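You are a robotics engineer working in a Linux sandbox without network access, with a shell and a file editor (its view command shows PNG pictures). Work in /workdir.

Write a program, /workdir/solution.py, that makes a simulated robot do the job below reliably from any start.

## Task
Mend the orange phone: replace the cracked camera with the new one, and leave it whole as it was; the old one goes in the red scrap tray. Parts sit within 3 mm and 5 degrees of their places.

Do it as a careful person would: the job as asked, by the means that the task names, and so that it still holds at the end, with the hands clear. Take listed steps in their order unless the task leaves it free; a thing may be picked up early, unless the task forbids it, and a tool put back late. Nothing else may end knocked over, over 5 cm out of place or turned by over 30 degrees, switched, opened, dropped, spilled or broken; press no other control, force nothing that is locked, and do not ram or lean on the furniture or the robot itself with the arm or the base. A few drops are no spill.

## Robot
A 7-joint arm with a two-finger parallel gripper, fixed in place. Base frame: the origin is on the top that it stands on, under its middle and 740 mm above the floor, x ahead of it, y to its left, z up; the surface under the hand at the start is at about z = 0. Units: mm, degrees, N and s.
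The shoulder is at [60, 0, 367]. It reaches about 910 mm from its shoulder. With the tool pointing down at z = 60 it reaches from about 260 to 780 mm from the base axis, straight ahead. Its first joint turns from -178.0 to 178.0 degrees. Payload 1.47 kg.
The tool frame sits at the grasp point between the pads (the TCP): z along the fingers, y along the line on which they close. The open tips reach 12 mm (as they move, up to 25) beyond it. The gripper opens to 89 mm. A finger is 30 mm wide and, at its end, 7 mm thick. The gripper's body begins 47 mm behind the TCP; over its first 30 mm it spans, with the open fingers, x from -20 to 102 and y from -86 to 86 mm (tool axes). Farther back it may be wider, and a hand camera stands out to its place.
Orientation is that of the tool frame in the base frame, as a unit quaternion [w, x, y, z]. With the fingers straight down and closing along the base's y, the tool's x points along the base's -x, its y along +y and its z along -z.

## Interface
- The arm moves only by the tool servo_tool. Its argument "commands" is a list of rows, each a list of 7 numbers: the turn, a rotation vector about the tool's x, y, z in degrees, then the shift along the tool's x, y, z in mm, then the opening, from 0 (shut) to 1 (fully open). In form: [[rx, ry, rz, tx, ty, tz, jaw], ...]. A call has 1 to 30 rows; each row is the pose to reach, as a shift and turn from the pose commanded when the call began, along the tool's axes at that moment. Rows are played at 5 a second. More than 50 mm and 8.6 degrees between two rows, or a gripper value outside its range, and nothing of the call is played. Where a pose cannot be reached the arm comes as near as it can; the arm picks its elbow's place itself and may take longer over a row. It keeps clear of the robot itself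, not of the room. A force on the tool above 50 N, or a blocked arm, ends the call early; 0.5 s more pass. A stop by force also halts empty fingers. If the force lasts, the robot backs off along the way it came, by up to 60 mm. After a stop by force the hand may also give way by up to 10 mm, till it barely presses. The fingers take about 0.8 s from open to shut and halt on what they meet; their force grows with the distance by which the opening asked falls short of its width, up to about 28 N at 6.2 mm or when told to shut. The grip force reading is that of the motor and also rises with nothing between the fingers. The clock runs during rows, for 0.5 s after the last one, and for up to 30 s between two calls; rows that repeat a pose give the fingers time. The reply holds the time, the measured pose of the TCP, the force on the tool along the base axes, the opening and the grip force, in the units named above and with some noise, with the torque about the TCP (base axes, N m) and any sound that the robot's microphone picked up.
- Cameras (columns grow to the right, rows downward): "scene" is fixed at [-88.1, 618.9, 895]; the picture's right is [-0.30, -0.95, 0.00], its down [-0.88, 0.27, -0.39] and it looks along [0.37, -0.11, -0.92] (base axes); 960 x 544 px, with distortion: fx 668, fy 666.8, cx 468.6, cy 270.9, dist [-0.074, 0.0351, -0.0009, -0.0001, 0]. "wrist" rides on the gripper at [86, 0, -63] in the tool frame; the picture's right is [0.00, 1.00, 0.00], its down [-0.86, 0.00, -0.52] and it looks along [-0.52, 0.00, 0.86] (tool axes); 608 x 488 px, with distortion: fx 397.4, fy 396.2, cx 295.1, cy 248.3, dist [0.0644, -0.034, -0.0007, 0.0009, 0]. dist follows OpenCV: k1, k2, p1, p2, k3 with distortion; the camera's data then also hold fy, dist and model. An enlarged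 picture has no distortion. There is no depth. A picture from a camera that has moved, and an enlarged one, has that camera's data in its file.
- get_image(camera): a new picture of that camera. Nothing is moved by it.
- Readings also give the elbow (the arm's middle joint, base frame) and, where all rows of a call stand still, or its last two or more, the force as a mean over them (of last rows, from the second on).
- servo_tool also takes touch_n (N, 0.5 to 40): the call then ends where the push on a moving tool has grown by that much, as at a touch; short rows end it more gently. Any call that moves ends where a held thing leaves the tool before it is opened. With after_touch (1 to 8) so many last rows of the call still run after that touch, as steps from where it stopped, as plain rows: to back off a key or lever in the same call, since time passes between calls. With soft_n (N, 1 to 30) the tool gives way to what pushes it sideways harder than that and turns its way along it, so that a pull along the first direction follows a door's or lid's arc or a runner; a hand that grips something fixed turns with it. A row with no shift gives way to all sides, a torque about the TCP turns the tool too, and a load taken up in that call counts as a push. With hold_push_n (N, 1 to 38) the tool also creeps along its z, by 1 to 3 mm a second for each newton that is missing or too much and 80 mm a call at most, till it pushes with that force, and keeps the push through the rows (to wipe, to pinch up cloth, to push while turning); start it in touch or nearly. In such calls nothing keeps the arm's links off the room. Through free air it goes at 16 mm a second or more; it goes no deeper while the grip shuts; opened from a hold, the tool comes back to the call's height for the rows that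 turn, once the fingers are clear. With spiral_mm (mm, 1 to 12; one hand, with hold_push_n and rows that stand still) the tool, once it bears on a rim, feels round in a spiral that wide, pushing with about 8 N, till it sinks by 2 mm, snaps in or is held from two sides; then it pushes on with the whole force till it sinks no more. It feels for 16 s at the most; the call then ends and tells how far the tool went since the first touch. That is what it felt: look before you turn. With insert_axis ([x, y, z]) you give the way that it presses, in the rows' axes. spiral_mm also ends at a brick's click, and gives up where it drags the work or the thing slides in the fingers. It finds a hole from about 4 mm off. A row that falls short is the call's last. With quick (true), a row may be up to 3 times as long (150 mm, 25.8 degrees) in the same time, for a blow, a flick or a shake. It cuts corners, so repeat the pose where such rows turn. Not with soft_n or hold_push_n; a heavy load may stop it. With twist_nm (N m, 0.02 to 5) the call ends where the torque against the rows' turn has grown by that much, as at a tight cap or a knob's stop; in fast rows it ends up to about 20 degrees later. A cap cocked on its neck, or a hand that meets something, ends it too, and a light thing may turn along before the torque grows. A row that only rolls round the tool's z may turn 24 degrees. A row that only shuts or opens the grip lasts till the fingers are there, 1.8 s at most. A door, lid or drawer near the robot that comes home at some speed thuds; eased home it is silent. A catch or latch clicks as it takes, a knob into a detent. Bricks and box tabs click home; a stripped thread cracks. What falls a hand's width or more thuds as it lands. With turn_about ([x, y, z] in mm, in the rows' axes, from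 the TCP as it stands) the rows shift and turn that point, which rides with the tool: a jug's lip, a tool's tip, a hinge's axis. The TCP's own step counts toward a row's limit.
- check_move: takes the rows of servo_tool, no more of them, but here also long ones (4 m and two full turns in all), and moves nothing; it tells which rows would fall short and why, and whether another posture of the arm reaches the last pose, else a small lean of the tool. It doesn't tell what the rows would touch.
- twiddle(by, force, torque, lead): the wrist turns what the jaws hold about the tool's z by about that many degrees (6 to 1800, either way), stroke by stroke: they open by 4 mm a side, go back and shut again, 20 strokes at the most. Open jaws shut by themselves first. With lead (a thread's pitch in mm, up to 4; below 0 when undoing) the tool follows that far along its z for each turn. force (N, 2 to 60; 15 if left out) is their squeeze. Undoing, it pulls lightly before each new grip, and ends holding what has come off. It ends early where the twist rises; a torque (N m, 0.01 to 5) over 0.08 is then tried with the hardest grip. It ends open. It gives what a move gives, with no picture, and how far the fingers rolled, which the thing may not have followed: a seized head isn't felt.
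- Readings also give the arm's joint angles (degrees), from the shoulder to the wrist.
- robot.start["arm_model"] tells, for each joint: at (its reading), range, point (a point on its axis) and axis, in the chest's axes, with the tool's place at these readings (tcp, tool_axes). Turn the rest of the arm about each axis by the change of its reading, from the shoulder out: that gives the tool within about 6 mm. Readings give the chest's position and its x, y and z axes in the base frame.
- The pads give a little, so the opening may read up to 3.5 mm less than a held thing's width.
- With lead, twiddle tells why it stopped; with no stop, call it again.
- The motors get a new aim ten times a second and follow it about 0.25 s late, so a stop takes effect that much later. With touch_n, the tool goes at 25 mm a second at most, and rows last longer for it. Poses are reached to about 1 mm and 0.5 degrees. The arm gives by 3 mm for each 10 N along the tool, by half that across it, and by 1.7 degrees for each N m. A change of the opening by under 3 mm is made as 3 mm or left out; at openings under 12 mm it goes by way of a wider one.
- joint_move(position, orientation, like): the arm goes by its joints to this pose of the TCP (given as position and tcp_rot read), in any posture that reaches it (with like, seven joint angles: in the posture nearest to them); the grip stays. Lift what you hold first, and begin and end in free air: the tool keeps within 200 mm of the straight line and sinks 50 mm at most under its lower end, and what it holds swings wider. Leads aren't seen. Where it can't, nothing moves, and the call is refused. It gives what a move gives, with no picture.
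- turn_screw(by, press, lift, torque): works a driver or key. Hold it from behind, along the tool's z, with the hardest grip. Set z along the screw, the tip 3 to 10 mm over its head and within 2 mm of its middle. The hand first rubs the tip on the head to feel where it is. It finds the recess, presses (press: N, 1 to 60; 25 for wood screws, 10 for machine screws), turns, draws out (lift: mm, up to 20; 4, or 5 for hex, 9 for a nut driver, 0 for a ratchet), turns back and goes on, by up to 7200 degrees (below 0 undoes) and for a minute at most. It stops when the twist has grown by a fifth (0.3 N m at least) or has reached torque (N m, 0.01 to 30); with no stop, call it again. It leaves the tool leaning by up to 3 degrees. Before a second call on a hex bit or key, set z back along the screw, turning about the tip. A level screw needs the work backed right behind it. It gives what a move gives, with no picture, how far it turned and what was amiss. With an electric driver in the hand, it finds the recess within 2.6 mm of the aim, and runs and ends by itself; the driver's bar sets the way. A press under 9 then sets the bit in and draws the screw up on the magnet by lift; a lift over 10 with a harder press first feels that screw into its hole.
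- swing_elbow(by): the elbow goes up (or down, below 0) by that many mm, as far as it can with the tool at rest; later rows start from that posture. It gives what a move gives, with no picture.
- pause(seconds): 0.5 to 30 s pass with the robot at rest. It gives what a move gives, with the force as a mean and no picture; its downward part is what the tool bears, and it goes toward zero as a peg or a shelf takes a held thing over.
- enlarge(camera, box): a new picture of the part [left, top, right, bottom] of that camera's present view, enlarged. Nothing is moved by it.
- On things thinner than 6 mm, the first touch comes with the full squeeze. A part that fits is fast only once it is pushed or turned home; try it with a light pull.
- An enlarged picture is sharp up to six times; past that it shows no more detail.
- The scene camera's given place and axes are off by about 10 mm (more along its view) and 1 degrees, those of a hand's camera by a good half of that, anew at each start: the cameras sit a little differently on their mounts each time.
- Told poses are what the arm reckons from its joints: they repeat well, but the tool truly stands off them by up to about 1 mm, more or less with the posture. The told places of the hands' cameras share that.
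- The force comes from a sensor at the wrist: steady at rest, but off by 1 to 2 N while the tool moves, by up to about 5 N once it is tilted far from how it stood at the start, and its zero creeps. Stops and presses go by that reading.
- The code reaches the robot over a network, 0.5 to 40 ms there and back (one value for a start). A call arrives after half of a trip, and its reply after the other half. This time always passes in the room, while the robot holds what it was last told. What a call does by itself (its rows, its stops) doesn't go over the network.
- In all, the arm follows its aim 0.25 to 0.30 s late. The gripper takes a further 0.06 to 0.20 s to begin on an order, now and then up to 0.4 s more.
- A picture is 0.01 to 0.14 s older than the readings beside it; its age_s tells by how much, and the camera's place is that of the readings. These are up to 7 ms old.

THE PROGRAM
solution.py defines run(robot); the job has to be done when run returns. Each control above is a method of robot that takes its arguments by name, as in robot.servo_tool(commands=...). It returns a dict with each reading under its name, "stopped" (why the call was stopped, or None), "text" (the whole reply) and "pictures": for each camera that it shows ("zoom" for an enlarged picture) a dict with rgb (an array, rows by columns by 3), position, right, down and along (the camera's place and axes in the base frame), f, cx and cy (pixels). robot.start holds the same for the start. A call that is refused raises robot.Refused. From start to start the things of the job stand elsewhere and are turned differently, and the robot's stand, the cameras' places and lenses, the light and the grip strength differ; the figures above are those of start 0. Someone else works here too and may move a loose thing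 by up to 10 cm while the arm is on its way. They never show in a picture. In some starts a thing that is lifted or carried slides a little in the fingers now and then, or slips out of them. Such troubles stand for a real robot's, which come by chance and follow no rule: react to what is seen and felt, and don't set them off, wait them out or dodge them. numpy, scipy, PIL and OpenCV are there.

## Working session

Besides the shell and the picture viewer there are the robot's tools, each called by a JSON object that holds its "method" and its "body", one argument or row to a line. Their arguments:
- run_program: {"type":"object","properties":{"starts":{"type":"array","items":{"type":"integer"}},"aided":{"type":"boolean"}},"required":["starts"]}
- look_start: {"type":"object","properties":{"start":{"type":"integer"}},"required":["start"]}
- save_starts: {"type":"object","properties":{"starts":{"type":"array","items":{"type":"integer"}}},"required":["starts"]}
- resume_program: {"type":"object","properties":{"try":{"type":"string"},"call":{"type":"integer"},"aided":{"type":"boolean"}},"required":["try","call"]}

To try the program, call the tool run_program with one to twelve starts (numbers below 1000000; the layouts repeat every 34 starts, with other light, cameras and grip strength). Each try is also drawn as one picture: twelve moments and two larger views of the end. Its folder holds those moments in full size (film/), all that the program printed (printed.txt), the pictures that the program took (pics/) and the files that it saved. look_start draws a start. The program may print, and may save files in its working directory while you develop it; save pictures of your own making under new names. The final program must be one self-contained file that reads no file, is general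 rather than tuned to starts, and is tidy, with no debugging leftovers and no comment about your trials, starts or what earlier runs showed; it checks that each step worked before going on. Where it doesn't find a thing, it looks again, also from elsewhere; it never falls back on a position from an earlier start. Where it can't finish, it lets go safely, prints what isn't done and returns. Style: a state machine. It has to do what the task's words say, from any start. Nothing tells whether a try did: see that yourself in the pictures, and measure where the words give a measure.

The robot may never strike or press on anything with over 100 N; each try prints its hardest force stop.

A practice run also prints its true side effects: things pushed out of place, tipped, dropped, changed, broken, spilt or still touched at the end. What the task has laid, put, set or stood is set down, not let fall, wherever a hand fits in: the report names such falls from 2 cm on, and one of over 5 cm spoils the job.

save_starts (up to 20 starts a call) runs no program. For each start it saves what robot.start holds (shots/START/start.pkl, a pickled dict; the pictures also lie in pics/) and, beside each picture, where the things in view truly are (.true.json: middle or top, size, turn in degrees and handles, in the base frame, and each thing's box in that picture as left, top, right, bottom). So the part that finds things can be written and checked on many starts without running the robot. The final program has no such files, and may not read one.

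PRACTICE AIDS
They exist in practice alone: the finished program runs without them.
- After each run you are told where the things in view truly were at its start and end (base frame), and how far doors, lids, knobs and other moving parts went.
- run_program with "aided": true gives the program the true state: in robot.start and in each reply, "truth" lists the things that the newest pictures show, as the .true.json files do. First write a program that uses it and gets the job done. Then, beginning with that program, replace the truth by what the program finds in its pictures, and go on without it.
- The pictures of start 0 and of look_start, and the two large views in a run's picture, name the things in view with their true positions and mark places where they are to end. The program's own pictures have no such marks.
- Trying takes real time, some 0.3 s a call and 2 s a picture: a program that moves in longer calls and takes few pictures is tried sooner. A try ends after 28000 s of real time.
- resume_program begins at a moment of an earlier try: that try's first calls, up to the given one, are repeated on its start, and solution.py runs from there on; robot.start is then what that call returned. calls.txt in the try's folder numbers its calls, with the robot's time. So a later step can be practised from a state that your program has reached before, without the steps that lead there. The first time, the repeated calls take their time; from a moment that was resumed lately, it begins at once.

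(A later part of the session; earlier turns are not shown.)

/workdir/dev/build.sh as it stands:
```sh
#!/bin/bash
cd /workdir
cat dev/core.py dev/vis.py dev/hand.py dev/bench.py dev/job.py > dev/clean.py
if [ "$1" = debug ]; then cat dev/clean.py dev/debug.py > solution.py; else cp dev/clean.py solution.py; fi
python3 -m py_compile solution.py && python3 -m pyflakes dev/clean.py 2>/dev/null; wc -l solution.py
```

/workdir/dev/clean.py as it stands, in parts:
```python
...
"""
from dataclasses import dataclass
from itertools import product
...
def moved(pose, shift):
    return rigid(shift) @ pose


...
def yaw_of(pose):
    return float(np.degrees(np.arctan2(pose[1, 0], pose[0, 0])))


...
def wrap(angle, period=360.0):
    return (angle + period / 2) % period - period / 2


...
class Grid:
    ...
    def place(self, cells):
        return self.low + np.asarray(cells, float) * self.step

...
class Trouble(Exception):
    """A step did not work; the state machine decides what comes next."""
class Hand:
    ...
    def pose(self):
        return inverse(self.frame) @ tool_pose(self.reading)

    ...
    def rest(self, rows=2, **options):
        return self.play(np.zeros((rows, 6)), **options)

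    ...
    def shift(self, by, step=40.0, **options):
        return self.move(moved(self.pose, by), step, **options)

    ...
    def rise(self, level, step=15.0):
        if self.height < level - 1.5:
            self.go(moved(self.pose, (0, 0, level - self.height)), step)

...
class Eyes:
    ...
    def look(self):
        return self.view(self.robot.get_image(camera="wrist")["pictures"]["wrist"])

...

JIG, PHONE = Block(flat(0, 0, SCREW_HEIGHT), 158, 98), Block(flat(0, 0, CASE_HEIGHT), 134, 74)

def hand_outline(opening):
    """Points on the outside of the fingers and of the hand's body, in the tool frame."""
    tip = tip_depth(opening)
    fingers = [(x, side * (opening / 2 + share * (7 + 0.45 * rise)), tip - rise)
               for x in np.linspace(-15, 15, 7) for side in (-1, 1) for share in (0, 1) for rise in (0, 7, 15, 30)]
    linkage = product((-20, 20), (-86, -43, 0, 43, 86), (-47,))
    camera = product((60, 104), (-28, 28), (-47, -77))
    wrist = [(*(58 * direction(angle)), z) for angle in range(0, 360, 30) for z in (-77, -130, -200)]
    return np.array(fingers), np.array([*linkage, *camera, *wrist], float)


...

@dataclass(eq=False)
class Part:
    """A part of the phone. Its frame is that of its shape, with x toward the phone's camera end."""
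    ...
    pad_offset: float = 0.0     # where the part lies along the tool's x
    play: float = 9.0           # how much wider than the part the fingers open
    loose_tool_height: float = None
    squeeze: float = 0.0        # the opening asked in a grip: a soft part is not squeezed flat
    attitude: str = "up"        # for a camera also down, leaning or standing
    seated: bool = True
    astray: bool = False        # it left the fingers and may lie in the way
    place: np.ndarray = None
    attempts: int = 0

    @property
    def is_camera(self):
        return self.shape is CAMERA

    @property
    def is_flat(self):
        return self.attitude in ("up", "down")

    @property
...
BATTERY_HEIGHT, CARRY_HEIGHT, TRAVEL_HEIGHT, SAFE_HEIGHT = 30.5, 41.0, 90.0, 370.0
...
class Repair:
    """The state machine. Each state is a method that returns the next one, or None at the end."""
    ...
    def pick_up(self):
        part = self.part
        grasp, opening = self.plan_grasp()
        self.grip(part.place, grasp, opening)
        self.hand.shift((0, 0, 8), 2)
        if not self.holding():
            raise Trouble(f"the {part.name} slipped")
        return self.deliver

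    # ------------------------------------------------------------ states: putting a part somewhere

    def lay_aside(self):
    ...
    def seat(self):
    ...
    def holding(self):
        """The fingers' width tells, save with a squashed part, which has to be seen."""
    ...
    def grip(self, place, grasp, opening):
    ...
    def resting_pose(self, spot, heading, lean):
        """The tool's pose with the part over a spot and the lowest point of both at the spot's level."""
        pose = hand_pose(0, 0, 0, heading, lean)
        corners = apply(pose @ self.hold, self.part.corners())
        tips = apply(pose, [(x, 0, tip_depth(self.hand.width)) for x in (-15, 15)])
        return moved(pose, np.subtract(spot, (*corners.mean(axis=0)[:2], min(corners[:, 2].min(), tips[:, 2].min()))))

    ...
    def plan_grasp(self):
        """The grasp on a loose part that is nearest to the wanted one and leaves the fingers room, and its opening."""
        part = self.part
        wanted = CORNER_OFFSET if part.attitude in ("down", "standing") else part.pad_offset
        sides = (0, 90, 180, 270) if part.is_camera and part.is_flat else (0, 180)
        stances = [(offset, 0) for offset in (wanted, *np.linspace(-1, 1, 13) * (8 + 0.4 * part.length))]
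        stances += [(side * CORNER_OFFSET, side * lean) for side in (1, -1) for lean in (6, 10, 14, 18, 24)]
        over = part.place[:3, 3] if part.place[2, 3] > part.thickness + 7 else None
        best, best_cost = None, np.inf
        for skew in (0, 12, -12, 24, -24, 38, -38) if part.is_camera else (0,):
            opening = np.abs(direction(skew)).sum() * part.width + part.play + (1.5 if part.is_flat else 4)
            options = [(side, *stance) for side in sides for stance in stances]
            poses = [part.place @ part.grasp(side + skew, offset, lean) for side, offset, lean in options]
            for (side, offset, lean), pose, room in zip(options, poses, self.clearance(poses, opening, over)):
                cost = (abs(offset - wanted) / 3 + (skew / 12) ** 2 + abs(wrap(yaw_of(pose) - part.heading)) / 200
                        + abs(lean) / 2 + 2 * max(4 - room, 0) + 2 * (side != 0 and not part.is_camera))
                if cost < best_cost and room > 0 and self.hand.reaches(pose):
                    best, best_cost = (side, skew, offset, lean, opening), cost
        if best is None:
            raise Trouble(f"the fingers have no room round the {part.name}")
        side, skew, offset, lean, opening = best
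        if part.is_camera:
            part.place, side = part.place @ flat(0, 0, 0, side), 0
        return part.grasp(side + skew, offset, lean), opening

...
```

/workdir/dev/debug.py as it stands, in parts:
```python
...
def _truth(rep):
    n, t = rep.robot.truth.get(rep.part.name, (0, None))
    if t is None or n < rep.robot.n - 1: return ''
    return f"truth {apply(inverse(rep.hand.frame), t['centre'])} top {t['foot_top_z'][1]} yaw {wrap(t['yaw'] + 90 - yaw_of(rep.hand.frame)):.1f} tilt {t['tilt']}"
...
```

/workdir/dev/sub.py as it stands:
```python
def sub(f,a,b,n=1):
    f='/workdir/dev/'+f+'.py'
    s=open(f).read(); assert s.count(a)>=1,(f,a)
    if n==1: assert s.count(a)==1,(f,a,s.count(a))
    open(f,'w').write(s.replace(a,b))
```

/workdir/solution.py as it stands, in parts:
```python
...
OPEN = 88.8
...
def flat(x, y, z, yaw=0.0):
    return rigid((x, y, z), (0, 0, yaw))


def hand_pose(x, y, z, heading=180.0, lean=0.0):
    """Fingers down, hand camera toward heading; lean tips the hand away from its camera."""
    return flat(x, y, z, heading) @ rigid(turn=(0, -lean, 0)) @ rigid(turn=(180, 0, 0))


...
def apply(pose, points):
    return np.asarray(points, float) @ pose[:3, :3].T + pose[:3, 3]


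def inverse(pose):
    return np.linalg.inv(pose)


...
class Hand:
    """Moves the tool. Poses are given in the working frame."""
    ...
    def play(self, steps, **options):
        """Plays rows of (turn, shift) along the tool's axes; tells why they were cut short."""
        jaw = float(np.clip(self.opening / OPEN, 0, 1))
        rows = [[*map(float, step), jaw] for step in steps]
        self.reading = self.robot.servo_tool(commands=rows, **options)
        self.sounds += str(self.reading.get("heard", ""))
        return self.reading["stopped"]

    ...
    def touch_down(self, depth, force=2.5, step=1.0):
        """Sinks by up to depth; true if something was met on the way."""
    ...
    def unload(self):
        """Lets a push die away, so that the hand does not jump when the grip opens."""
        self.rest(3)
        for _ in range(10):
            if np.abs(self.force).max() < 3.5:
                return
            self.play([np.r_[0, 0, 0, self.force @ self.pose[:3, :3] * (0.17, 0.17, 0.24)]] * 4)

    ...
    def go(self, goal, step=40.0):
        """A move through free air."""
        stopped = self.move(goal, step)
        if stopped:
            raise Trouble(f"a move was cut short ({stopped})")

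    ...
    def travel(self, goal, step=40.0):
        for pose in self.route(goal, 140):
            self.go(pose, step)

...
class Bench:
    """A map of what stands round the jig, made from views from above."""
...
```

View /tmp/m1.png

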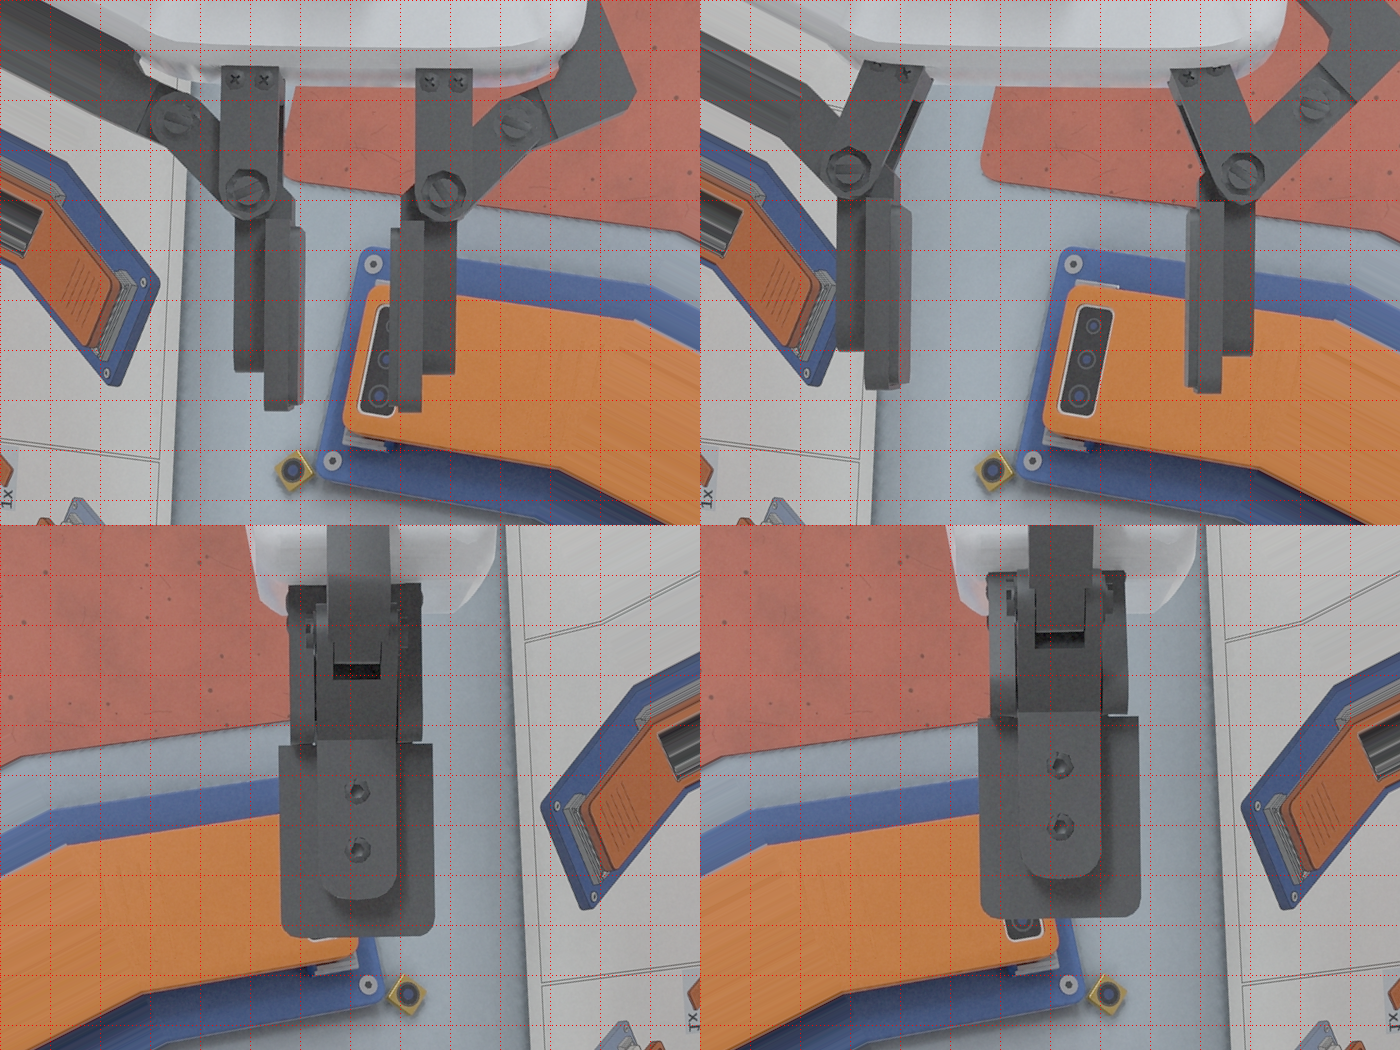

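```bash
cd /workdir; for d in runs/04[39]_start* runs/05[024]_start* runs/03[23]_start*; do awk -v d=$d '/^[a-z_]+ .* call/ {st=$0} /left the tool/ && /#/ {print d, "|", st, "|", $2, $4,$5,$6,$7,$8}' $d/log.txt; done | cut -c1-150; ls -d runs/04[39]_start* runs/05[024]_start* runs/03[23]_start* | wc -l;  grep -h '!!' runs/05[024]_start*/log.txt runs/049*/log.txt | cut -d' ' -f3- | cut -c1-70 | sort | uniq -c | sort -rn
```

```text
runs/043_start3 | seat new camera call 198 t 269.9 | 200 [45.6 2.3 67.2] F [0.4
runs/043_start5 | lay_aside lens bracket call 134 t 174.4 | 135 [ 74.1 -190.3 66.4] F
runs/049_start7 | lay_aside top shield call 115 t 146.1 | 117 6} [ 89.7 -115.9 35.8]
runs/050_start7 | lay_aside new camera call 222 t 283.9 | 226 6} [-125.3 -84.9 62.4] F
runs/052_start14 | recover cracked camera call 174 t 223.8 | 177 [48.3 20.8 56.1] F [
runs/052_start18 | seat new camera call 226 t 289.3 | 231 [35. 17.6 68.3] F [0.6
runs/054_start10 | seat new camera call 233 t 299.7 | 234 [-113.9 -21.3 65.4] F [
runs/054_start16 | scrap cracked camera call 187 t 240.9 | 188 [-154.9 45.2 66.9] F [-0.1
runs/032_start1 | pick_up bumper case call 393 t 540.0 | 403 [ -9.4 -198.5 28.1] F
runs/032_start17 | pick_up new camera call 38 t 40.6 | 56 [ 81.3 -62.9 29.4] F
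runs/033_start13 | pull_off lens bracket call 162 t 219.4 | 173 [47. 0. 55.9] F [-2.4
runs/033_start13 | recover lens bracket call 174 t 236.0 | 175 [47.5 0. 56. ] F
runs/033_start13 | pick_up bumper case call 456 t 599.3 | 468 [ -5.7 -179.5 31. ]
runs/033_start8 | seat new camera call 200 t 269.9 | 202 [47.3 21.1 66.9] F [0.2
42
      5 a finger met something beside the new camera
      3 the fingers missed the new camera
      3 the bumper case is not where it was
      3 the bumper case does not sit right
      2 the fingers missed the cracked camera
      2 the fingers have no room round the new camera
      2 the bumper case does not go in
      2 a move was cut short (stopped in row 13: the held thing left the tool;
      1 the top shield is not where it was
      1 the top shield did not come to rest
      1 the rear shell is not where it was
      1 the new camera is not where it was
      1 the new camera does not sit right
      1 the new camera did not come to rest
      1 a move was cut short (stopped in row 4: the held thing left the tool; 
      1 a finger met something beside the cracked camera
```

```bash
cd /workdir/dev; python3 - <<'EOF'
from sub import sub
sub('bench','''    fingers = [(x, side * (opening / 2 + share * (7 + 0.45 * rise)), tip - rise)
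               for x in np.linspace(-15, 15, 7) for side in (-1, 1) for share in (0, 1) for rise in (0, 7, 15, 30)]
''','''    plate = product(np.linspace(-15, 15, 7), ((0, 0), (7, 0)))
    link = product((-8, 0, 8), ((10, 3.5), (13.3, 7), (14, 30)))
    fingers = [(x, side * (opening / 2 + out), tip - rise) for x, (out, rise) in [*plate, *link] for side in (-1, 1)]
    fingers += [(x, side * (opening / 2 + 7), tip - 36) for x in (-15, 15) for side in (-1, 1)]
''')
sub('bench','SCREW_HEIGHT), 158, 98)','SCREW_HEIGHT), 160, 100)')
sub('job','''    attempts: int = 0
''','''    attempts: int = 0
    bad_grasps: list = field(default_factory=list)      # poses of the tool at which a grip came to nothing
''')
sub('core','from dataclasses import dataclass','from dataclasses import dataclass, field')
sub('job','''        grasp, opening = self.plan_grasp()
        self.grip(part.place, grasp, opening)
        self.hand.shift((0, 0, 8), 2)
        if not self.holding():
            raise Trouble(f"the {part.name} slipped")
        return self.deliver
''','''        grasp, opening = self.plan_grasp()
        part.bad_grasps.append(part.place @ grasp)
        self.grip(part.place, grasp, opening)
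        self.hand.shift((0, 0, 8), 2)
        if not self.holding():
            raise Trouble(f"the {part.name} slipped")
        part.bad_grasps.clear()
        return self.deliver
''')
sub('job','''                        + abs(lean) / 2 + 2 * max(4 - room, 0) + 2 * (side != 0 and not part.is_camera))
''','''                        + abs(lean) / 2 + 2 * max(4 - room, 0) + 2 * (side != 0 and not part.is_camera)
                        + 3 * sum(is_alike(pose, bad) for bad in part.bad_grasps))
''')
sub('job','''@dataclass(eq=False)
class Part:''','''def is_alike(pose, other):
    """Whether two poses of the tool put the fingers in about the same place."""
    return np.linalg.norm(pose[:2, 3] - other[:2, 3]) < 5 and abs(wrap(yaw_of(pose) - yaw_of(other), 180)) < 18


@dataclass(eq=False)
class Part:''')
EOF
grep -n "field" vis.py | head -3
cat > drops.py <<'EOF'
MAX_TROUBLES = 4
_done = set(); _co = Repair.carry_over; _rng = np.random.default_rng(int(_time.time() * 1000) % 2**31)
def _drop(self, goal):
    part, hand = self.part, self.hand; key = (part.name, self.scrapped)
    if key not in _done and part.name in DROP and self.new_ready:
        _done.add(key)
        a = (hand.pose @ self.hold)[:2, 3]; b = part.seat[:2, 3] if self.scrapped else (goal @ self.hold)[:2, 3]
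        near, far = (b, a) if self.scrapped else (a, b)
        if part is self.new and _rng.random() < 0.4: far = np.zeros(2)
        L = np.linalg.norm(far - near)
        d = _rng.uniform(0, min(L, 110)); p = near + d * (far - near) / L
        hand.rise(self.resting_pose((0, 0, CARRY_HEIGHT), 0, 0)[2, 3], 3)
        _co(self, moved(hand.pose, (*(p - a), -10)))
        hand.opening = hand.width + 8
        hand.shift((*(-np.sign(self.scrapped - 0.5) * 12 * (far - near) / L), 0), 4)
        hand.rest(4)
        self.eyes.look()
        print('drop', part.name, p, _truth(self)[6:])
        raise Trouble(f'forced drop of {part.name} at {p} -> {_truth(self)}')
    return _co(self, goal)
Repair.carry_over = _drop
DROP = ('new camera', 'cracked camera', 'lens bracket', 'top shield')
EOF
```

```text
124:    field = np.dstack([(gx * gx - gy * gy).sum(-1), 2 * (gx * gy).sum(-1)])
125:    field *= (valid / ((gx * gx + gy * gy).sum(-1) + 30))[..., None]
127:    field = cv2.copyMakeBorder(cv2.GaussianBlur(field, (0, 0), 0.8), *[half] * 4, cv2.BORDER_CONSTANT)
```

```bash
cd /workdir/dev; sed -i '120,140s/\bfield\b/grain/g' vis.py; sed -n 120,140p vis.py | grep -n grain; cd ..; dev/build.sh debug; cat dev/drops.py >> solution.py
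```

```text
5:    grain = np.dstack([(gx * gx - gy * gy).sum(-1), 2 * (gx * gy).sum(-1)])
6:    grain *= (valid / ((gx * gx + gy * gy).sum(-1) + 30))[..., None]
8:    grain = cv2.copyMakeBorder(cv2.GaussianBlur(grain, (0, 0), 0.8), *[half] * 4, cv2.BORDER_CONSTANT)
17:        _, score, _, cell = cv2.minMaxLoc(cv2.matchTemplate(grain, template, cv2.TM_CCORR))
1669 solution.py
```

{"method": "run_program", "body": {
  "starts": [16,35,37,39,48,52,44,45],
  "aided": true
}}

```text
start 16: the program ran to its end; ended at 393 s after 295 calls; force stops 0; side effects: none; picture: runs/056_start16/film.png
truly, at the start (base frame, mm): rear shell middle [523.0, 141.0, 30.0], turned -135.0 degrees; new camera middle [701.0, 209.0, 2.0], turned 119.0 degrees; bumper case middle [523.0, 141.0, 31.0], turned -135.0 degrees; red scrap tray top [443.0, 286.0, 4.0], turned -2.0 degrees; scrap tray middle [443.0, 286.0, 8.0], turned -2.0 degrees; repair leaflet middle [655.0, -106.0, 133.0], turned -142.0 degrees; round cell middle [223.0, -110.0, 35.0], turned -135.0 degrees; round cell middle [259.0, -146.0, 35.0], turned -85.0 degrees; round cell middle [193.0, -139.0, 35.0], turned -35.0 degrees; round cell middle [230.0, -176.0, 35.0], turned 15.0 degrees
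truly, at the end (base frame, mm): opened chassis middle [523.0, 141.0, 23.0], turned -135.0 degrees; customer board middle [550.0, 115.0, 26.0], turned -135.0 degrees; lower board middle [489.0, 175.0, 26.0], turned -135.0 degrees; fitted battery middle [516.0, 149.0, 28.0], turned -135.0 degrees; lens bracket middle [526.0, 50.0, 4.0], turned 160.0 degrees; top shield middle [505.0, -3.0, 7.0], turned -135.0 degrees; speaker box middle [489.0, 175.0, 29.0], turned -135.0 degrees; rear shell middle [372.0, 3.0, 7.0], turned -135.0 degrees; new camera middle [701.0, 209.0, 2.0], turned 119.0 degrees; second camera middle [557.0, 107.0, 29.0], turned -135.0 degrees; third camera middle [548.0, 97.0, 29.0], turned -135.0 degrees; chip can middle [550.0, 131.0, 29.0], turned -135.0 degrees; sim reader middle [533.0, 114.0, 30.0], turned -115.0 degrees; usb socket middle [489.0, 175.0, 29.0], turned -135.0 degrees; audio jack middle [477.0, 163.0, 29.0], turned -135.0 degrees; bumper case middle [432.0, 63.0, 8.0], turned -135.0 degrees
drop top shield [ 60.2 -50.8] [ 78.7 -40.5   7.1] top 22.0 yaw -25.8 tilt 24
drop lens bracket [ 51.6 -25.5] [ 64.6 -64.7   0.9] top 8.0 yaw -64.8 tilt 2
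226 pick_up the lens bracket is not where it was
246 pick_up the lens bracket is not where it was
273 pick_up the lens bracket slipped
295 pick_up the lens bracket is not where it was
debug stop
calls 295 t 392.6 real 301

start 35: the program ran to its end; ended at 255 s after 210 calls; force stops 0; side effects: none; picture: runs/056_start35/film.png
truly, at the start (base frame, mm): opened chassis middle [520.0, -220.0, 23.0], turned -180.0 degrees; rear shell middle [520.0, -220.0, 30.0], turned -180.0 degrees; new camera middle [495.0, -96.0, 2.0], turned 107.0 degrees; bumper case middle [520.0, -220.0, 31.0], turned -180.0 degrees; red scrap tray top [626.0, -317.0, 4.0], turned -126.0 degrees
truly, at the end (base frame, mm): opened chassis middle [520.0, -220.0, 23.0], turned -180.0 degrees; customer board middle [520.0, -257.0, 26.0], turned -180.0 degrees; lower board middle [520.0, -172.0, 26.0], turned -180.0 degrees; fitted battery middle [520.0, -209.0, 28.0], turned -180.0 degrees; lens bracket middle [520.0, -269.0, 30.0], turned -180.0 degrees; top shield middle [464.0, -278.0, 17.0], turned -178.0 degrees; speaker box middle [520.0, -172.0, 29.0], turned -180.0 degrees; rear shell middle [313.0, -209.0, 7.0], turned -180.0 degrees; new camera middle [495.0, -96.0, 2.0], turned 107.0 degrees; second camera middle [519.0, -269.0, 29.0], turned -180.0 degrees; third camera middle [506.0, -269.0, 29.0], turned -180.0 degrees; chip can middle [532.0, -246.0, 29.0], turned -180.0 degrees; sim reader middle [508.0, -246.0, 29.0], turned -180.0 degrees; bumper case middle [399.0, -210.0, 8.0], turned -180.0 degrees; cracked camera middle [535.0, -268.0, 29.0], turned -180.0 degrees; red scrap tray top [626.0, -317.0, 4.0], turned -126.0 degrees
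solution.py:758: RuntimeWarning: overflow encountered in multiply
  return cv2.distanceTransform(mask.astype(np.uint8), cv2.DIST_L2, 5) * self.grid.step
drop top shield [ 64.5 -58.1] [ 58.9 -55.8  17. ] top 32.0 yaw 2.0 tilt 24
174 pick_up the fingers have no room round the top shield
186 pick_up the fingers have no room round the top shield
198 pick_up the fingers have no room round the top shield
210 pick_up the fingers have no room round the top shield
debug stop
calls 210 t 255.3 real 217

start 37: the program ran to its end; ended at 375 s after 315 calls; force stops 0; side effects: none; picture: runs/056_start37/film.png
truly, at the start (base frame, mm): rear shell middle [488.0, 106.0, 30.0], turned -135.0 degrees; new camera middle [436.0, 2.0, 4.0], turned -103.0 degrees; bumper case middle [488.0, 106.0, 31.0], turned -135.0 degrees; red scrap tray top [594.0, 18.0, 4.0], turned -123.0 degrees; contact plate middle [274.0, -245.0, 19.0], turned -133.0 degrees; repair leaflet middle [685.0, -119.0, 133.0], turned -135.0 degrees; round cell middle [224.0, -182.0, 35.0], turned -85.0 degrees; round cell middle [194.0, -211.0, 35.0], turned 15.0 degrees; charger board middle [192.0, -327.0, 19.0], turned -137.0 degrees; power bank leaflet middle [264.0, -540.0, 133.0], turned -135.0 degrees; round cell middle [165.0, -241.0, 35.0], turned 115.0 degrees; round cell middle [187.0, -145.0, 35.0], turned -135.0 degrees; scrap tray middle [594.0, 18.0, 8.0], turned -123.0 degrees
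truly, at the end (base frame, mm): opened chassis middle [488.0, 106.0, 23.0], turned -135.0 degrees; customer board middle [514.0, 80.0, 26.0], turned -135.0 degrees; fitted battery middle [480.0, 113.0, 28.0], turned -135.0 degrees; lens bracket middle [522.0, 72.0, 30.0], turned -135.0 degrees; top shield middle [490.0, 43.0, 20.0], turned -124.0 degrees; speaker box middle [454.0, 140.0, 29.0], turned -135.0 degrees; rear shell middle [590.0, 152.0, 5.0], turned -135.0 degrees; new camera middle [436.0, 2.0, 4.0], turned -103.0 degrees; second camera middle [522.0, 71.0, 29.0], turned -135.0 degrees; third camera middle [512.0, 61.0, 29.0], turned -135.0 degrees; chip can middle [514.0, 96.0, 29.0], turned -135.0 degrees; sim reader middle [498.0, 79.0, 29.0], turned -135.0 degrees; bumper case middle [353.0, -8.0, 8.0], turned -135.0 degrees; cracked camera middle [532.0, 82.0, 29.0], turned -135.0 degrees; red scrap tray top [594.0, 18.0, 4.0], turned -123.0 degrees; scrap tray middle [594.0, 18.0, 8.0], turned -123.0 degrees
drop top shield [41.5 -8.2] [ 46.9 -42.8  20.4] top 40.0 yaw 11.0 tilt 38
181 fetch the top shield does not show
225 fetch the top shield does not show
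270 fetch the top shield does not show
315 fetch the top shield does not show
debug stop
calls 315 t 374.7 real 331

start 39: the program ran to its end; ended at 305 s after 248 calls; force stops 0; side effects: none; picture: runs/056_start39/film.png
truly, at the start (base frame, mm): opened chassis middle [559.0, 177.0, 23.0], turned -135.0 degrees; rear shell middle [559.0, 177.0, 30.0], turned -135.0 degrees; new camera middle [632.0, 242.0, 2.0], turned -48.0 degrees; bumper case middle [559.0, 177.0, 31.0], turned -135.0 degrees; red scrap tray top [463.0, 298.0, 4.0], turned -66.0 degrees; scrap tray middle [463.0, 298.0, 8.0], turned -66.0 degrees
truly, at the end (base frame, mm): opened chassis middle [559.0, 177.0, 23.0], turned -135.0 degrees; customer board middle [585.0, 150.0, 26.0], turned -135.0 degrees; lower board middle [525.0, 211.0, 26.0], turned -135.0 degrees; fitted battery middle [551.0, 184.0, 28.0], turned -135.0 degrees; lens bracket middle [544.0, 84.0, 4.0], turned -122.0 degrees; top shield middle [520.0, 10.0, 7.0], turned -135.0 degrees; speaker box middle [525.0, 211.0, 29.0], turned -135.0 degrees; rear shell middle [405.0, 40.0, 7.0], turned -135.0 degrees; new camera middle [632.0, 242.0, 2.0], turned -48.0 degrees; second camera middle [593.0, 142.0, 29.0], turned -135.0 degrees; third camera middle [583.0, 132.0, 29.0], turned -135.0 degrees; chip can middle [585.0, 167.0, 29.0], turned -135.0 degrees; sim reader middle [568.0, 150.0, 29.0], turned -135.0 degrees; bumper case middle [466.0, 100.0, 8.0], turned -135.0 degrees; cracked camera middle [603.0, 153.0, 29.0], turned -135.0 degrees; red scrap tray top [463.0, 298.0, 4.0], turned -66.0 degrees
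drop top shield [ 69.9 -71. ] [ 81.9 -65.8   6.1] top 15.0 yaw -26.8 tilt 8
drop lens bracket [ 57.8 -77.6] [ 55.  -76.2   3.2] top 8.0 yaw 13.2 tilt 2
208 pick_up the fingers have no room round the lens bracket
221 pick_up the fingers have no room round the lens bracket
235 pick_up the fingers have no room round the lens bracket
248 pick_up the fingers have no room round the lens bracket
debug stop
calls 248 t 304.6 real 244

start 48: the program ran to its end; ended at 528 s after 413 calls; force stops 0; side effects: none; picture: runs/056_start48/film.png
truly, at the start (base frame, mm): opened chassis middle [453.0, 71.0, 23.0], turned -135.0 degrees; rear shell middle [453.0, 71.0, 30.0], turned -135.0 degrees; new camera middle [425.0, 176.0, 2.0], turned 52.0 degrees; bumper case middle [453.0, 71.0, 31.0], turned -135.0 degrees; red scrap tray top [594.0, 134.0, 4.0], turned -135.0 degrees; repair leaflet middle [571.0, -162.0, 133.0], turned -132.0 degrees; contact plate middle [238.0, -281.0, 19.0], turned -133.0 degrees; round cell middle [189.0, -217.0, 35.0], turned -85.0 degrees; round cell middle [159.0, -247.0, 35.0], turned 15.0 degrees; round cell middle [129.0, -277.0, 35.0], turned 115.0 degrees
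truly, at the end (base frame, mm): opened chassis middle [453.0, 71.0, 23.0], turned -135.0 degrees; customer board middle [479.0, 44.0, 26.0], turned -135.0 degrees; lower board middle [419.0, 104.0, 26.0], turned -135.0 degrees; fitted battery middle [445.0, 78.0, 28.0], turned -135.0 degrees; lens bracket middle [375.0, 141.0, 3.0], turned -135.0 degrees; top shield middle [404.0, -106.0, 7.0], turned -136.0 degrees; speaker box middle [419.0, 104.0, 29.0], turned -135.0 degrees; rear shell middle [301.0, -68.0, 7.0], turned -135.0 degrees; new camera middle [553.0, 87.0, 7.0], turned -150.0 degrees; second camera middle [486.0, 36.0, 29.0], turned -135.0 degrees; third camera middle [477.0, 26.0, 29.0], turned -135.0 degrees; chip can middle [479.0, 61.0, 29.0], turned -135.0 degrees; sim reader middle [462.0, 44.0, 29.0], turned -135.0 degrees; bumper case middle [361.0, -8.0, 8.0], turned -135.0 degrees; cracked camera middle [588.0, 139.0, 6.0], turned -136.0 degrees; red scrap tray top [594.0, 134.0, 4.0], turned -135.0 degrees
drop top shield [ 77.2 -87.2] [ 78.  -86.9   6. ] top 11.0 yaw 1.0 tilt 2
drop lens bracket [-50.5  -3.1] [-50.9 -13.3  33.2] top 40.0 yaw -6.0 tilt 8
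drop cracked camera [49.2 42.9] [49.6 43.2 13.9] top 17.0 yaw 0.0 tilt 0
drop new camera [27.1 20.7] [59.6 82.7  7.1] top 13.0 yaw -15.0 tilt 90
368 pick_up the fingers have no room round the new camera
383 pick_up the fingers have no room round the new camera
398 pick_up the fingers have no room round the new camera
413 pick_up the fingers have no room round the new camera
debug stop
calls 413 t 528.2 real 399

start 52: the program ran to its end; ended at 388 s after 320 calls; force stops 0; side effects: none; picture: runs/056_start52/film.png
truly, at the start (base frame, mm): opened chassis middle [220.0, 520.0, 23.0], turned -90.0 degrees; rear shell middle [220.0, 520.0, 30.0], turned -90.0 degrees; new camera middle [100.0, 463.0, 2.0], turned 91.0 degrees; bumper case middle [220.0, 520.0, 31.0], turned -90.0 degrees; red scrap tray top [290.0, 642.0, 4.0], turned -127.0 degrees; scrap tray middle [290.0, 642.0, 8.0], turned -127.0 degrees
truly, at the end (base frame, mm): opened chassis middle [220.0, 520.0, 23.0], turned -90.0 degrees; customer board middle [257.0, 520.0, 26.0], turned -90.0 degrees; lower board middle [172.0, 520.0, 26.0], turned -90.0 degrees; fitted battery middle [80.0, 520.0, 4.0], turned -89.0 degrees; lens bracket middle [245.0, 522.0, 29.0], turned -90.0 degrees; top shield middle [309.0, 359.0, 7.0], turned -90.0 degrees; speaker box middle [172.0, 520.0, 29.0], turned -90.0 degrees; rear shell middle [210.0, 314.0, 7.0], turned -90.0 degrees; new camera middle [100.0, 463.0, 2.0], turned 91.0 degrees; second camera middle [268.0, 520.0, 29.0], turned -90.0 degrees; third camera middle [268.0, 506.0, 29.0], turned -90.0 degrees; chip can middle [245.0, 532.0, 29.0], turned -90.0 degrees; sim reader middle [246.0, 508.0, 29.0],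 turned -90.0 degrees; bumper case middle [211.0, 400.0, 8.0], turned -90.0 degrees; cracked camera middle [270.0, 580.0, 2.0], turned -159.0 degrees; red scrap tray top [290.0, 642.0, 4.0], turned -127.0 degrees
drop top shield [ 77.2 -87.1] [ 77.2 -88.4   6. ] top 11.0 yaw 1.1 tilt 2
drop lens bracket [24.9  1.1] [25.9 -1.3 29.8] top 32.0 yaw -0.9 tilt 0
drop cracked camera [53.6 29.2] [50.  58.7  2. ] top 5.0 yaw -68.9 tilt 0
274 pick_up the fingers have no room round the cracked camera
290 pick_up the fingers have no room round the cracked camera
305 pick_up the fingers have no room round the cracked camera
320 pick_up the fingers have no room round the cracked camera
debug stop
calls 320 t 388.1 real 306

start 44: the program ran to its end; ended at 385 s after 309 calls; force stops 0; side effects: mend scrap is still touched; picture: runs/056_start44/film.png
truly, at the start (base frame, mm): opened chassis middle [559.0, 177.0, 23.0], turned -135.0 degrees; rear shell middle [559.0, 177.0, 30.0], turned -135.0 degrees; new camera middle [456.0, 242.0, 2.0], turned -83.0 degrees; bumper case middle [559.0, 177.0, 31.0], turned -135.0 degrees; red scrap tray top [666.0, 211.0, 4.0], turned -135.0 degrees
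truly, at the end (base frame, mm): opened chassis middle [559.0, 177.0, 23.0], turned -135.0 degrees; customer board middle [585.0, 150.0, 26.0], turned -135.0 degrees; lower board middle [525.0, 211.0, 26.0], turned -135.0 degrees; fitted battery middle [551.0, 184.0, 28.0], turned -135.0 degrees; lens bracket middle [566.0, 111.0, 17.0], turned -153.0 degrees; top shield middle [527.0, 18.0, 7.0], turned -135.0 degrees; speaker box middle [525.0, 211.0, 29.0], turned -135.0 degrees; new camera middle [456.0, 242.0, 2.0], turned -83.0 degrees; chip can middle [585.0, 167.0, 29.0], turned -135.0 degrees; bumper case middle [466.0, 99.0, 8.0], turned -135.0 degrees; red scrap tray top [679.0, 221.0, 4.0], turned -137.0 degrees; scrap tray middle [679.0, 221.0, 8.0], turned -137.0 degrees; repair leaflet middle [804.0, -3.0, 133.0], turned -135.0 degrees
solution.py:758: RuntimeWarning: overflow encountered in multiply
  return cv2.distanceTransform(mask.astype(np.uint8), cv2.DIST_L2, 5) * self.grid.step
drop top shield [ 67.8 -66.2] [ 86.7 -59.1   7.4] top 15.0 yaw -36.9 tilt 6
drop lens bracket [ 53.6 -37.8] [ 51.9 -41.4  17.4] top 34.0 yaw -17.9 tilt 35
231 pick_up the fingers missed the lens bracket
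259 pick_up the fingers missed the lens bracket
281 pick_up the lens bracket is not where it was
309 pick_up the fingers missed the lens bracket
debug stop
calls 309 t 385.2 real 289

start 45: the program ran to its end; ended at 378 s after 328 calls; force stops 0; side effects: none; picture: runs/056_start45/film.png
truly, at the start (base frame, mm): opened chassis middle [417.0, 106.0, 23.0], turned -135.0 degrees; rear shell middle [417.0, 106.0, 30.0], turned -135.0 degrees; new camera middle [566.0, 45.0, 2.0], turned -32.0 degrees; bumper case middle [417.0, 106.0, 31.0], turned -135.0 degrees; red scrap tray top [544.0, 213.0, 4.0], turned -126.0 degrees; scrap tray middle [544.0, 213.0, 8.0], turned -126.0 degrees
truly, at the end (base frame, mm): opened chassis middle [417.0, 106.0, 23.0], turned -135.0 degrees; customer board middle [444.0, 80.0, 26.0], turned -135.0 degrees; lower board middle [383.0, 140.0, 26.0], turned -135.0 degrees; fitted battery middle [410.0, 113.0, 28.0], turned -135.0 degrees; lens bracket middle [452.0, 72.0, 30.0], turned -135.0 degrees; top shield middle [420.0, 45.0, 20.0], turned -110.0 degrees; speaker box middle [383.0, 140.0, 29.0], turned -135.0 degrees; rear shell middle [303.0, -71.0, 7.0], turned -135.0 degrees; new camera middle [566.0, 45.0, 2.0], turned -32.0 degrees; second camera middle [451.0, 71.0, 29.0], turned -135.0 degrees; third camera middle [441.0, 61.0, 29.0], turned -135.0 degrees; chip can middle [444.0, 96.0, 29.0], turned -135.0 degrees; sim reader middle [427.0, 79.0, 29.0], turned -135.0 degrees; bumper case middle [325.0, 28.0, 8.0], turned -135.0 degrees; cracked camera middle [462.0, 82.0, 29.0], turned -135.0 degrees; red scrap tray top [544.0, 213.0, 4.0], turned -126.0 degrees
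drop top shield [ 52.4 -33.7] [ 45.4 -41.6  20. ] top 41.0 yaw 25.0 tilt 37
189 fetch the top shield does not show
235 fetch the top shield does not show
282 fetch the top shield does not show
328 fetch the top shield does not show
debug stop
calls 328 t 378.3 real 327
```

```bash
cd /workdir
grep -n "pull_off cracked" runs/054_start1/log.txt; dev/build.sh; cat > dev/e8.py <<'EOF'

def run(robot):
    np.set_printoptions(precision=1,suppress=True)
    hand=Hand(robot); hand.frame=flat(520,-220,0,-90)
    def truth(name):
        r=robot.get_image(camera='wrist')
        t=[t for t in r['truth'] if t['name']==name]
        if not t: return None
        t=t[0]; return np.r_[apply(inverse(hand.frame),t['centre']),t['foot_top_z'][1],wrap(t['yaw']+180)]
    hand.rise(200); hand.travel(hand_pose(-20,-30,330,180,20))
    P={n:truth(n) for n in ('new camera','bumper case','rear shell','top shield','lens bracket')}
    hand.opening=0
    for n,d in (('new camera',(0,1)),('new camera',(1,0)),('bumper case',(-1,0)),('rear shell',(-1,0)),('top shield',(1,0)),('lens bracket',(1,0))):
        for F in (2,5):
            p=P[n]
            hand.rise(80); hand.travel(hand_pose(p[0],p[1],80)); hand.go(hand_pose(p[0],p[1],p[3]+24.5+5))
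            hand.touch_down(12,2); a=hand.pose[:3,3]
            s=hand.pose[:3,:3].T@np.r_[d,0]
            st=hand.play([np.r_[0,0,0,s*k*2] for k in range(1,9)],hold_push_n=F)
            f=hand.force; b=hand.pose[:3,3]
            hand.unload(); hand.shift((0,0,45))
            P[n]=truth(n); print(n,F,'hand',b-a,'F',f,'part',P[n]-p,st)
EOF
cat dev/e8.py >> solution.py
```

```text
54:pull_off cracked camera call 168 t 216.4
1597 solution.py
```

{"method": "resume_program", "body": {
  "try": "054_start1",
  "call": 168,
  "aided": true
}}

```text
start 1: the program ran to its end; ended at 343 s after 104 calls; force stops 0; side effects: none; picture: runs/057_start1/film.png
truly, at the start (base frame, mm): opened chassis middle [520.0, -220.0, 23.0], turned -180.0 degrees; rear shell middle [520.0, -220.0, 30.0], turned -180.0 degrees; new camera middle [495.0, -96.0, 2.0], turned 107.0 degrees; bumper case middle [520.0, -220.0, 31.0], turned -180.0 degrees; red scrap tray top [626.0, -317.0, 4.0], turned -126.0 degrees
truly, at the end (base frame, mm): opened chassis middle [520.0, -220.0, 23.0], turned 180.0 degrees; customer board middle [520.0, -257.0, 26.0], turned -180.0 degrees; lower board middle [520.0, -172.0, 26.0], turned 180.0 degrees; fitted battery middle [520.0, -209.0, 28.0], turned 180.0 degrees; lens bracket middle [332.0, -309.0, 5.0], turned -180.0 degrees; top shield middle [406.0, -313.0, 7.0], turned -180.0 degrees; speaker box middle [520.0, -172.0, 29.0], turned 180.0 degrees; rear shell middle [316.0, -212.0, 7.0], turned -180.0 degrees; new camera middle [527.0, -125.0, 2.0], turned 107.0 degrees; second camera middle [519.0, -268.0, 29.0], turned -180.0 degrees; third camera middle [506.0, -268.0, 29.0], turned -180.0 degrees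; chip can middle [532.0, -246.0, 29.0], turned -180.0 degrees; sim reader middle [508.0, -246.0, 29.0], turned -180.0 degrees; bumper case middle [401.0, -212.0, 8.0], turned -180.0 degrees; cracked camera middle [535.0, -268.0, 29.0], turned -180.0 degrees; red scrap tray top [626.0, -317.0, 4.0], turned -126.0 degrees
new camera 2 hand [ 0.2 15.9  0.2] F [ 0.2 -0.1  0.2] part [ 0. 15.  0.  0.  0.] None
new camera 5 hand [-0.5 16.   0. ] F [-0.3 -2.3  5.4] part [ 0. 16.  0.  0.  0.] None
new camera 2 hand [16.2 -0.3  0. ] F [-1.3 -0.3  3.2] part [17. -1.  0.  0.  0.] None
new camera 5 hand [12.2  1.9 -0.3] F [-5.1 -0.2  6. ] part [12.  2.  0.  0.  0.] None
bumper case 2 hand [-16.2   0.2   0.2] F [ 0.5 -0.1  0.5] part [0. 0. 0. 0. 0.] None
bumper case 5 hand [-14.8   1.   -0.1] F [ 2.5 -0.7  4.1] part [0. 0. 0. 0. 0.] None
rear shell 2 hand [-15.6   0.1  -0.1] F [ 2.  -0.4  2.9] part [0. 0. 0. 0. 0.] None
rear shell 5 hand [-14.1   1.2   0.2] F [2.6 0.2 4.3] part [0. 0. 0. 0. 0.] None
top shield 2 hand [15.5  0.6  0.1] F [ 0.4 -0.   0.3] part [0. 0. 0. 0. 0.] None
top shield 5 hand [14.9  0.6 -0.3] F [-3.2 -0.5  5.4] part [1. 0. 0. 0. 0.] None
lens bracket 2 hand [15.6 -0.4 -0.3] F [-1.1 -0.7  3.1] part [2. 0. 0. 0. 0.] None
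lens bracket 5 hand [15.7  0.2 -0.2] F [-2.1  0.4  4. ] part [4. 0. 0. 0. 0.] None
```

```bash
cd /workdir; for s in 16 44; do sed -n '/forced drop of lens/,$p' runs/056_start$s/log.txt | grep -v -E "jig|survey|^recover|^fetch" | cut -c1-190; echo; done
```

```text
!! 205 forced drop of lens bracket at [ 51.6 -25.5] -> truth [ 64.6 -64.7   0.9] top 8.0 yaw -64.8 tilt 2
    release 208 [ 53.6 -36.7  17.6   0.    0.   -0.4]
    inspect_layer 220 [ 53.6 -36.7  17.6   0.    0.   -0.4] -> [ 54.2   1.1  22.5   3.8  -1.8 178.3] truth [ 64.5 -64.9   0.9] top 8.0 yaw -64.8 tilt 2
pick_up lens bracket call 220 t 277.9
    refit 226 [ 55.    2.3  22.9   3.8  -1.9 179.6] share 0.45 moved [-0.8 -1.2  0.4 -0.  -0.   1.3] truth [ 64.5 -64.9   0.9] top 8.0 yaw -64.8 tilt 2
!! 226 the lens bracket is not where it was
    inspect_layer 241 [ 54.2   1.1  22.5   3.8  -1.8 178.3] -> [ 54.   -1.2  23.3   4.4  -0.6 179.7] truth [ 64.8 -64.7   0.9] top 8.0 yaw -64.8 tilt 2
pick_up lens bracket call 241 t 309.7
    refit 246 [  46.7   -1.6   24.3   -4.4    0.6 -179.8] share 0.48 moved [ 7.3  0.4  0.6  0.  -0.   0.4] truth [ 64.8 -64.7   0.9] top 8.0 yaw -64.8 tilt 2
!! 246 the lens bracket is not where it was
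    inspect_layer 261 [ 54.   -1.2  23.3   4.4  -0.6 179.7] -> [ 53.4  -1.1  23.3   4.6  -0.2 179.6] truth [ 64.5 -64.8   0.6] top 8.0 yaw -64.9 tilt 2
pick_up lens bracket call 261 t 339.6
    refit 266 [ 44.6  -1.5  23.8   4.6  -0.2 178.7] share 0.52 moved [ 8.8  0.5  0.1  0.   0.  -0.9] truth [ 64.5 -64.8   0.6] top 8.0 yaw -64.9 tilt 2
     # 270 {'touch_n': 3} [40.7 -1.5 46.6] F [-0.5 -0.5  1.6] w 58.7  stopped in row 3: touch
     # 272 {} [42.   1.4 52.8] F [-1.5  0.8 12.4] w 40.0 pop 
    grip 272 tool [42.   1.4 52.8] head -1 w 40.0 hold [ 3.9  3.1 28.8]
     # 273 {} [42.2  2.3 56.5] F [ 0.4 -0.3  3.7] w 0.0 snap, pop, pop stopped in row 7: the held thing left the tool
!! 273 the lens bracket slipped
    release 276 [ 44.9  -0.4  27.6   0.    0.  178.9]
    inspect_layer 290 [ 44.9  -0.4  27.6   0.    0.  178.9] -> [ 53.7  -1.2  23.    1.4   1.  178.7] truth [ 64.7 -64.8   0.8] top 8.0 yaw -64.8 tilt 2
pick_up lens bracket call 290 t 383.1
    refit 295 [ 46.4  -1.3  23.9   1.4   1.  179.1] share 0.42 moved [ 7.2  0.3  0.7  0.  -0.   0.4] truth [ 64.7 -64.8   0.8] top 8.0 yaw -64.8 tilt 2
!! 295 the lens bracket is not where it was

!! 192 forced drop of lens bracket at [ 53.6 -37.8] -> truth [ 51.9 -41.4  17.4] top 34.0 yaw -17.9 tilt 35
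    release 195 [ 54.8 -49.7  17.6   0.    0.   -0.5]
    inspect_layer 207 [ 54.8 -49.7  17.6   0.    0.   -0.5] -> None truth [ 52.3 -41.5  17.3] top 34.0 yaw -17.9 tilt 35
    inspect_layer 216 [71.7 99.4 23.3  1.7 11.2  0.9] -> None truth [ 52.1 -41.6  17.4] top 34.0 yaw -17.9 tilt 35
    inspect_layer 219 [ 74.3  99.   16.   14.1   0.3 179.4] -> [ 74.6 100.6   9.6   0.2  10.1   0.2] truth [ 52.1 -41.6  17.4] top 34.0 yaw -17.9 tilt 35
pick_up lens bracket call 219 t 269.0
    refit 224 [ 75.7 100.5   8.7   0.2  10.1   0.3] share 0.63 moved [ 1.2 -0.  -0.7  0.   0.   0. ] truth [ 52.1 -41.6  17.4] top 34.0 yaw -17.9 tilt 35
!! 231 the fingers missed the lens bracket
    release 235 [ 75.1 100.5   8.5   0.    0.    0.3]
    inspect_layer 247 [ 75.1 100.5   8.5   0.    0.    0.3] -> [ 75.2 104.6   9.4   0.3   9.7  -1.2] truth [ 52.  -41.6  17.4] top 34.0 yaw -18.0 tilt 35
pick_up lens bracket call 247 t 303.9
    refit 252 [ 75.6 104.9   8.8   0.3   9.7  -1.2] share 0.64 moved [ 0.5  0.3 -0.5  0.   0.  -0. ] truth [ 52.  -41.6  17.4] top 34.0 yaw -18.0 tilt 35
!! 259 the fingers missed the lens bracket
    release 262 [ 75.1 104.9   8.8   0.    0.   -1.2]
    inspect_layer 275 [ 75.1 104.9   8.8   0.    0.   -1.2] -> [ 75.2 101.8   8.8  14.8   0.7 177.1] truth [ 52.1 -41.2  17.3] top 34.0 yaw -17.9 tilt 35
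pick_up lens bracket call 275 t 338.2
    refit 281 [ 84.4 100.9   6.9  14.9   0.6 178. ] share 0.37 moved [-9.4  0.6 -0.4  0.   0.   0.9] truth [ 52.1 -41.2  17.3] top 34.0 yaw -17.9 tilt 35
!! 281 the lens bracket is not where it was
    inspect_layer 297 [ 75.2 101.8   8.8  14.8   0.7 177.1] -> [ 75.2 101.2   9.4   0.2   9.8  -1.8] truth [ 52.1 -41.5  17.5] top 34.0 yaw -18.0 tilt 35
pick_up lens bracket call 297 t 371.6
    refit 302 [ 75.9 101.4   8.7   0.2   9.8  -1.7] share 0.63 moved [ 0.8  0.2 -0.5 -0.   0.   0. ] truth [ 52.1 -41.5  17.5] top 34.0 yaw -18.0 tilt 35
!! 309 the fingers missed the lens bracket
```

```bash
cd /workdir
dev/build.sh; cat > dev/e9.py <<'EOF'

def run(robot):
    import pickle
    rep=Repair(robot); hand=rep.hand; hand.frame=flat(520,-220,0,-90); out=[]
    hand.opening=OPEN
    for p in ((0,0,130,180),(70,0,130,180),(70,-70,130,180),(70,70,130,180),(0,-90,110,90),(0,0,130,90),(20,0,130,90),(-40,0,130,90)):
        hand.rise(130); hand.travel(hand_pose(*p)); hand.rest(1)
        r=robot.get_image(camera='wrist'); out.append((r['pictures']['wrist'],r['truth']))
    pickle.dump(out,open('f.pkl','wb'))
EOF
cat dev/e9.py >> solution.py
```

```text
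1597 solution.py
```

{"method": "resume_program", "body": {
  "try": "054_start1",
  "call": 168,
  "aided": true
}}

```text
start 1: the program ran to its end; ended at 237 s after 26 calls; force stops 0; side effects: none; picture: runs/058_start1/film.png
truly, at the start (base frame, mm): opened chassis middle [520.0, -220.0, 23.0], turned -180.0 degrees; rear shell middle [520.0, -220.0, 30.0], turned -180.0 degrees; new camera middle [495.0, -96.0, 2.0], turned 107.0 degrees; bumper case middle [520.0, -220.0, 31.0], turned -180.0 degrees; red scrap tray top [626.0, -317.0, 4.0], turned -126.0 degrees
truly, at the end (base frame, mm): opened chassis middle [520.0, -220.0, 23.0], turned 180.0 degrees; customer board middle [520.0, -257.0, 26.0], turned -180.0 degrees; lower board middle [520.0, -172.0, 26.0], turned 180.0 degrees; fitted battery middle [520.0, -209.0, 28.0], turned 180.0 degrees; lens bracket middle [332.0, -303.0, 5.0], turned 180.0 degrees; top shield middle [406.0, -312.0, 7.0], turned -180.0 degrees; speaker box middle [520.0, -172.0, 29.0], turned 180.0 degrees; rear shell middle [316.0, -212.0, 7.0], turned -180.0 degrees; new camera middle [495.0, -96.0, 2.0], turned 107.0 degrees; second camera middle [519.0, -268.0, 29.0], turned -180.0 degrees; third camera middle [506.0, -268.0, 29.0], turned -180.0 degrees; chip can middle [532.0, -246.0, 29.0], turned -180.0 degrees; sim reader middle [508.0, -246.0, 29.0], turned -180.0 degrees; bumper case middle [401.0, -212.0, 8.0], turned -180.0 degrees; cracked camera middle [535.0, -268.0, 29.0], turned -180.0 degrees; red scrap tray top [626.0, -317.0, 4.0], turned -126.0 degrees
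```

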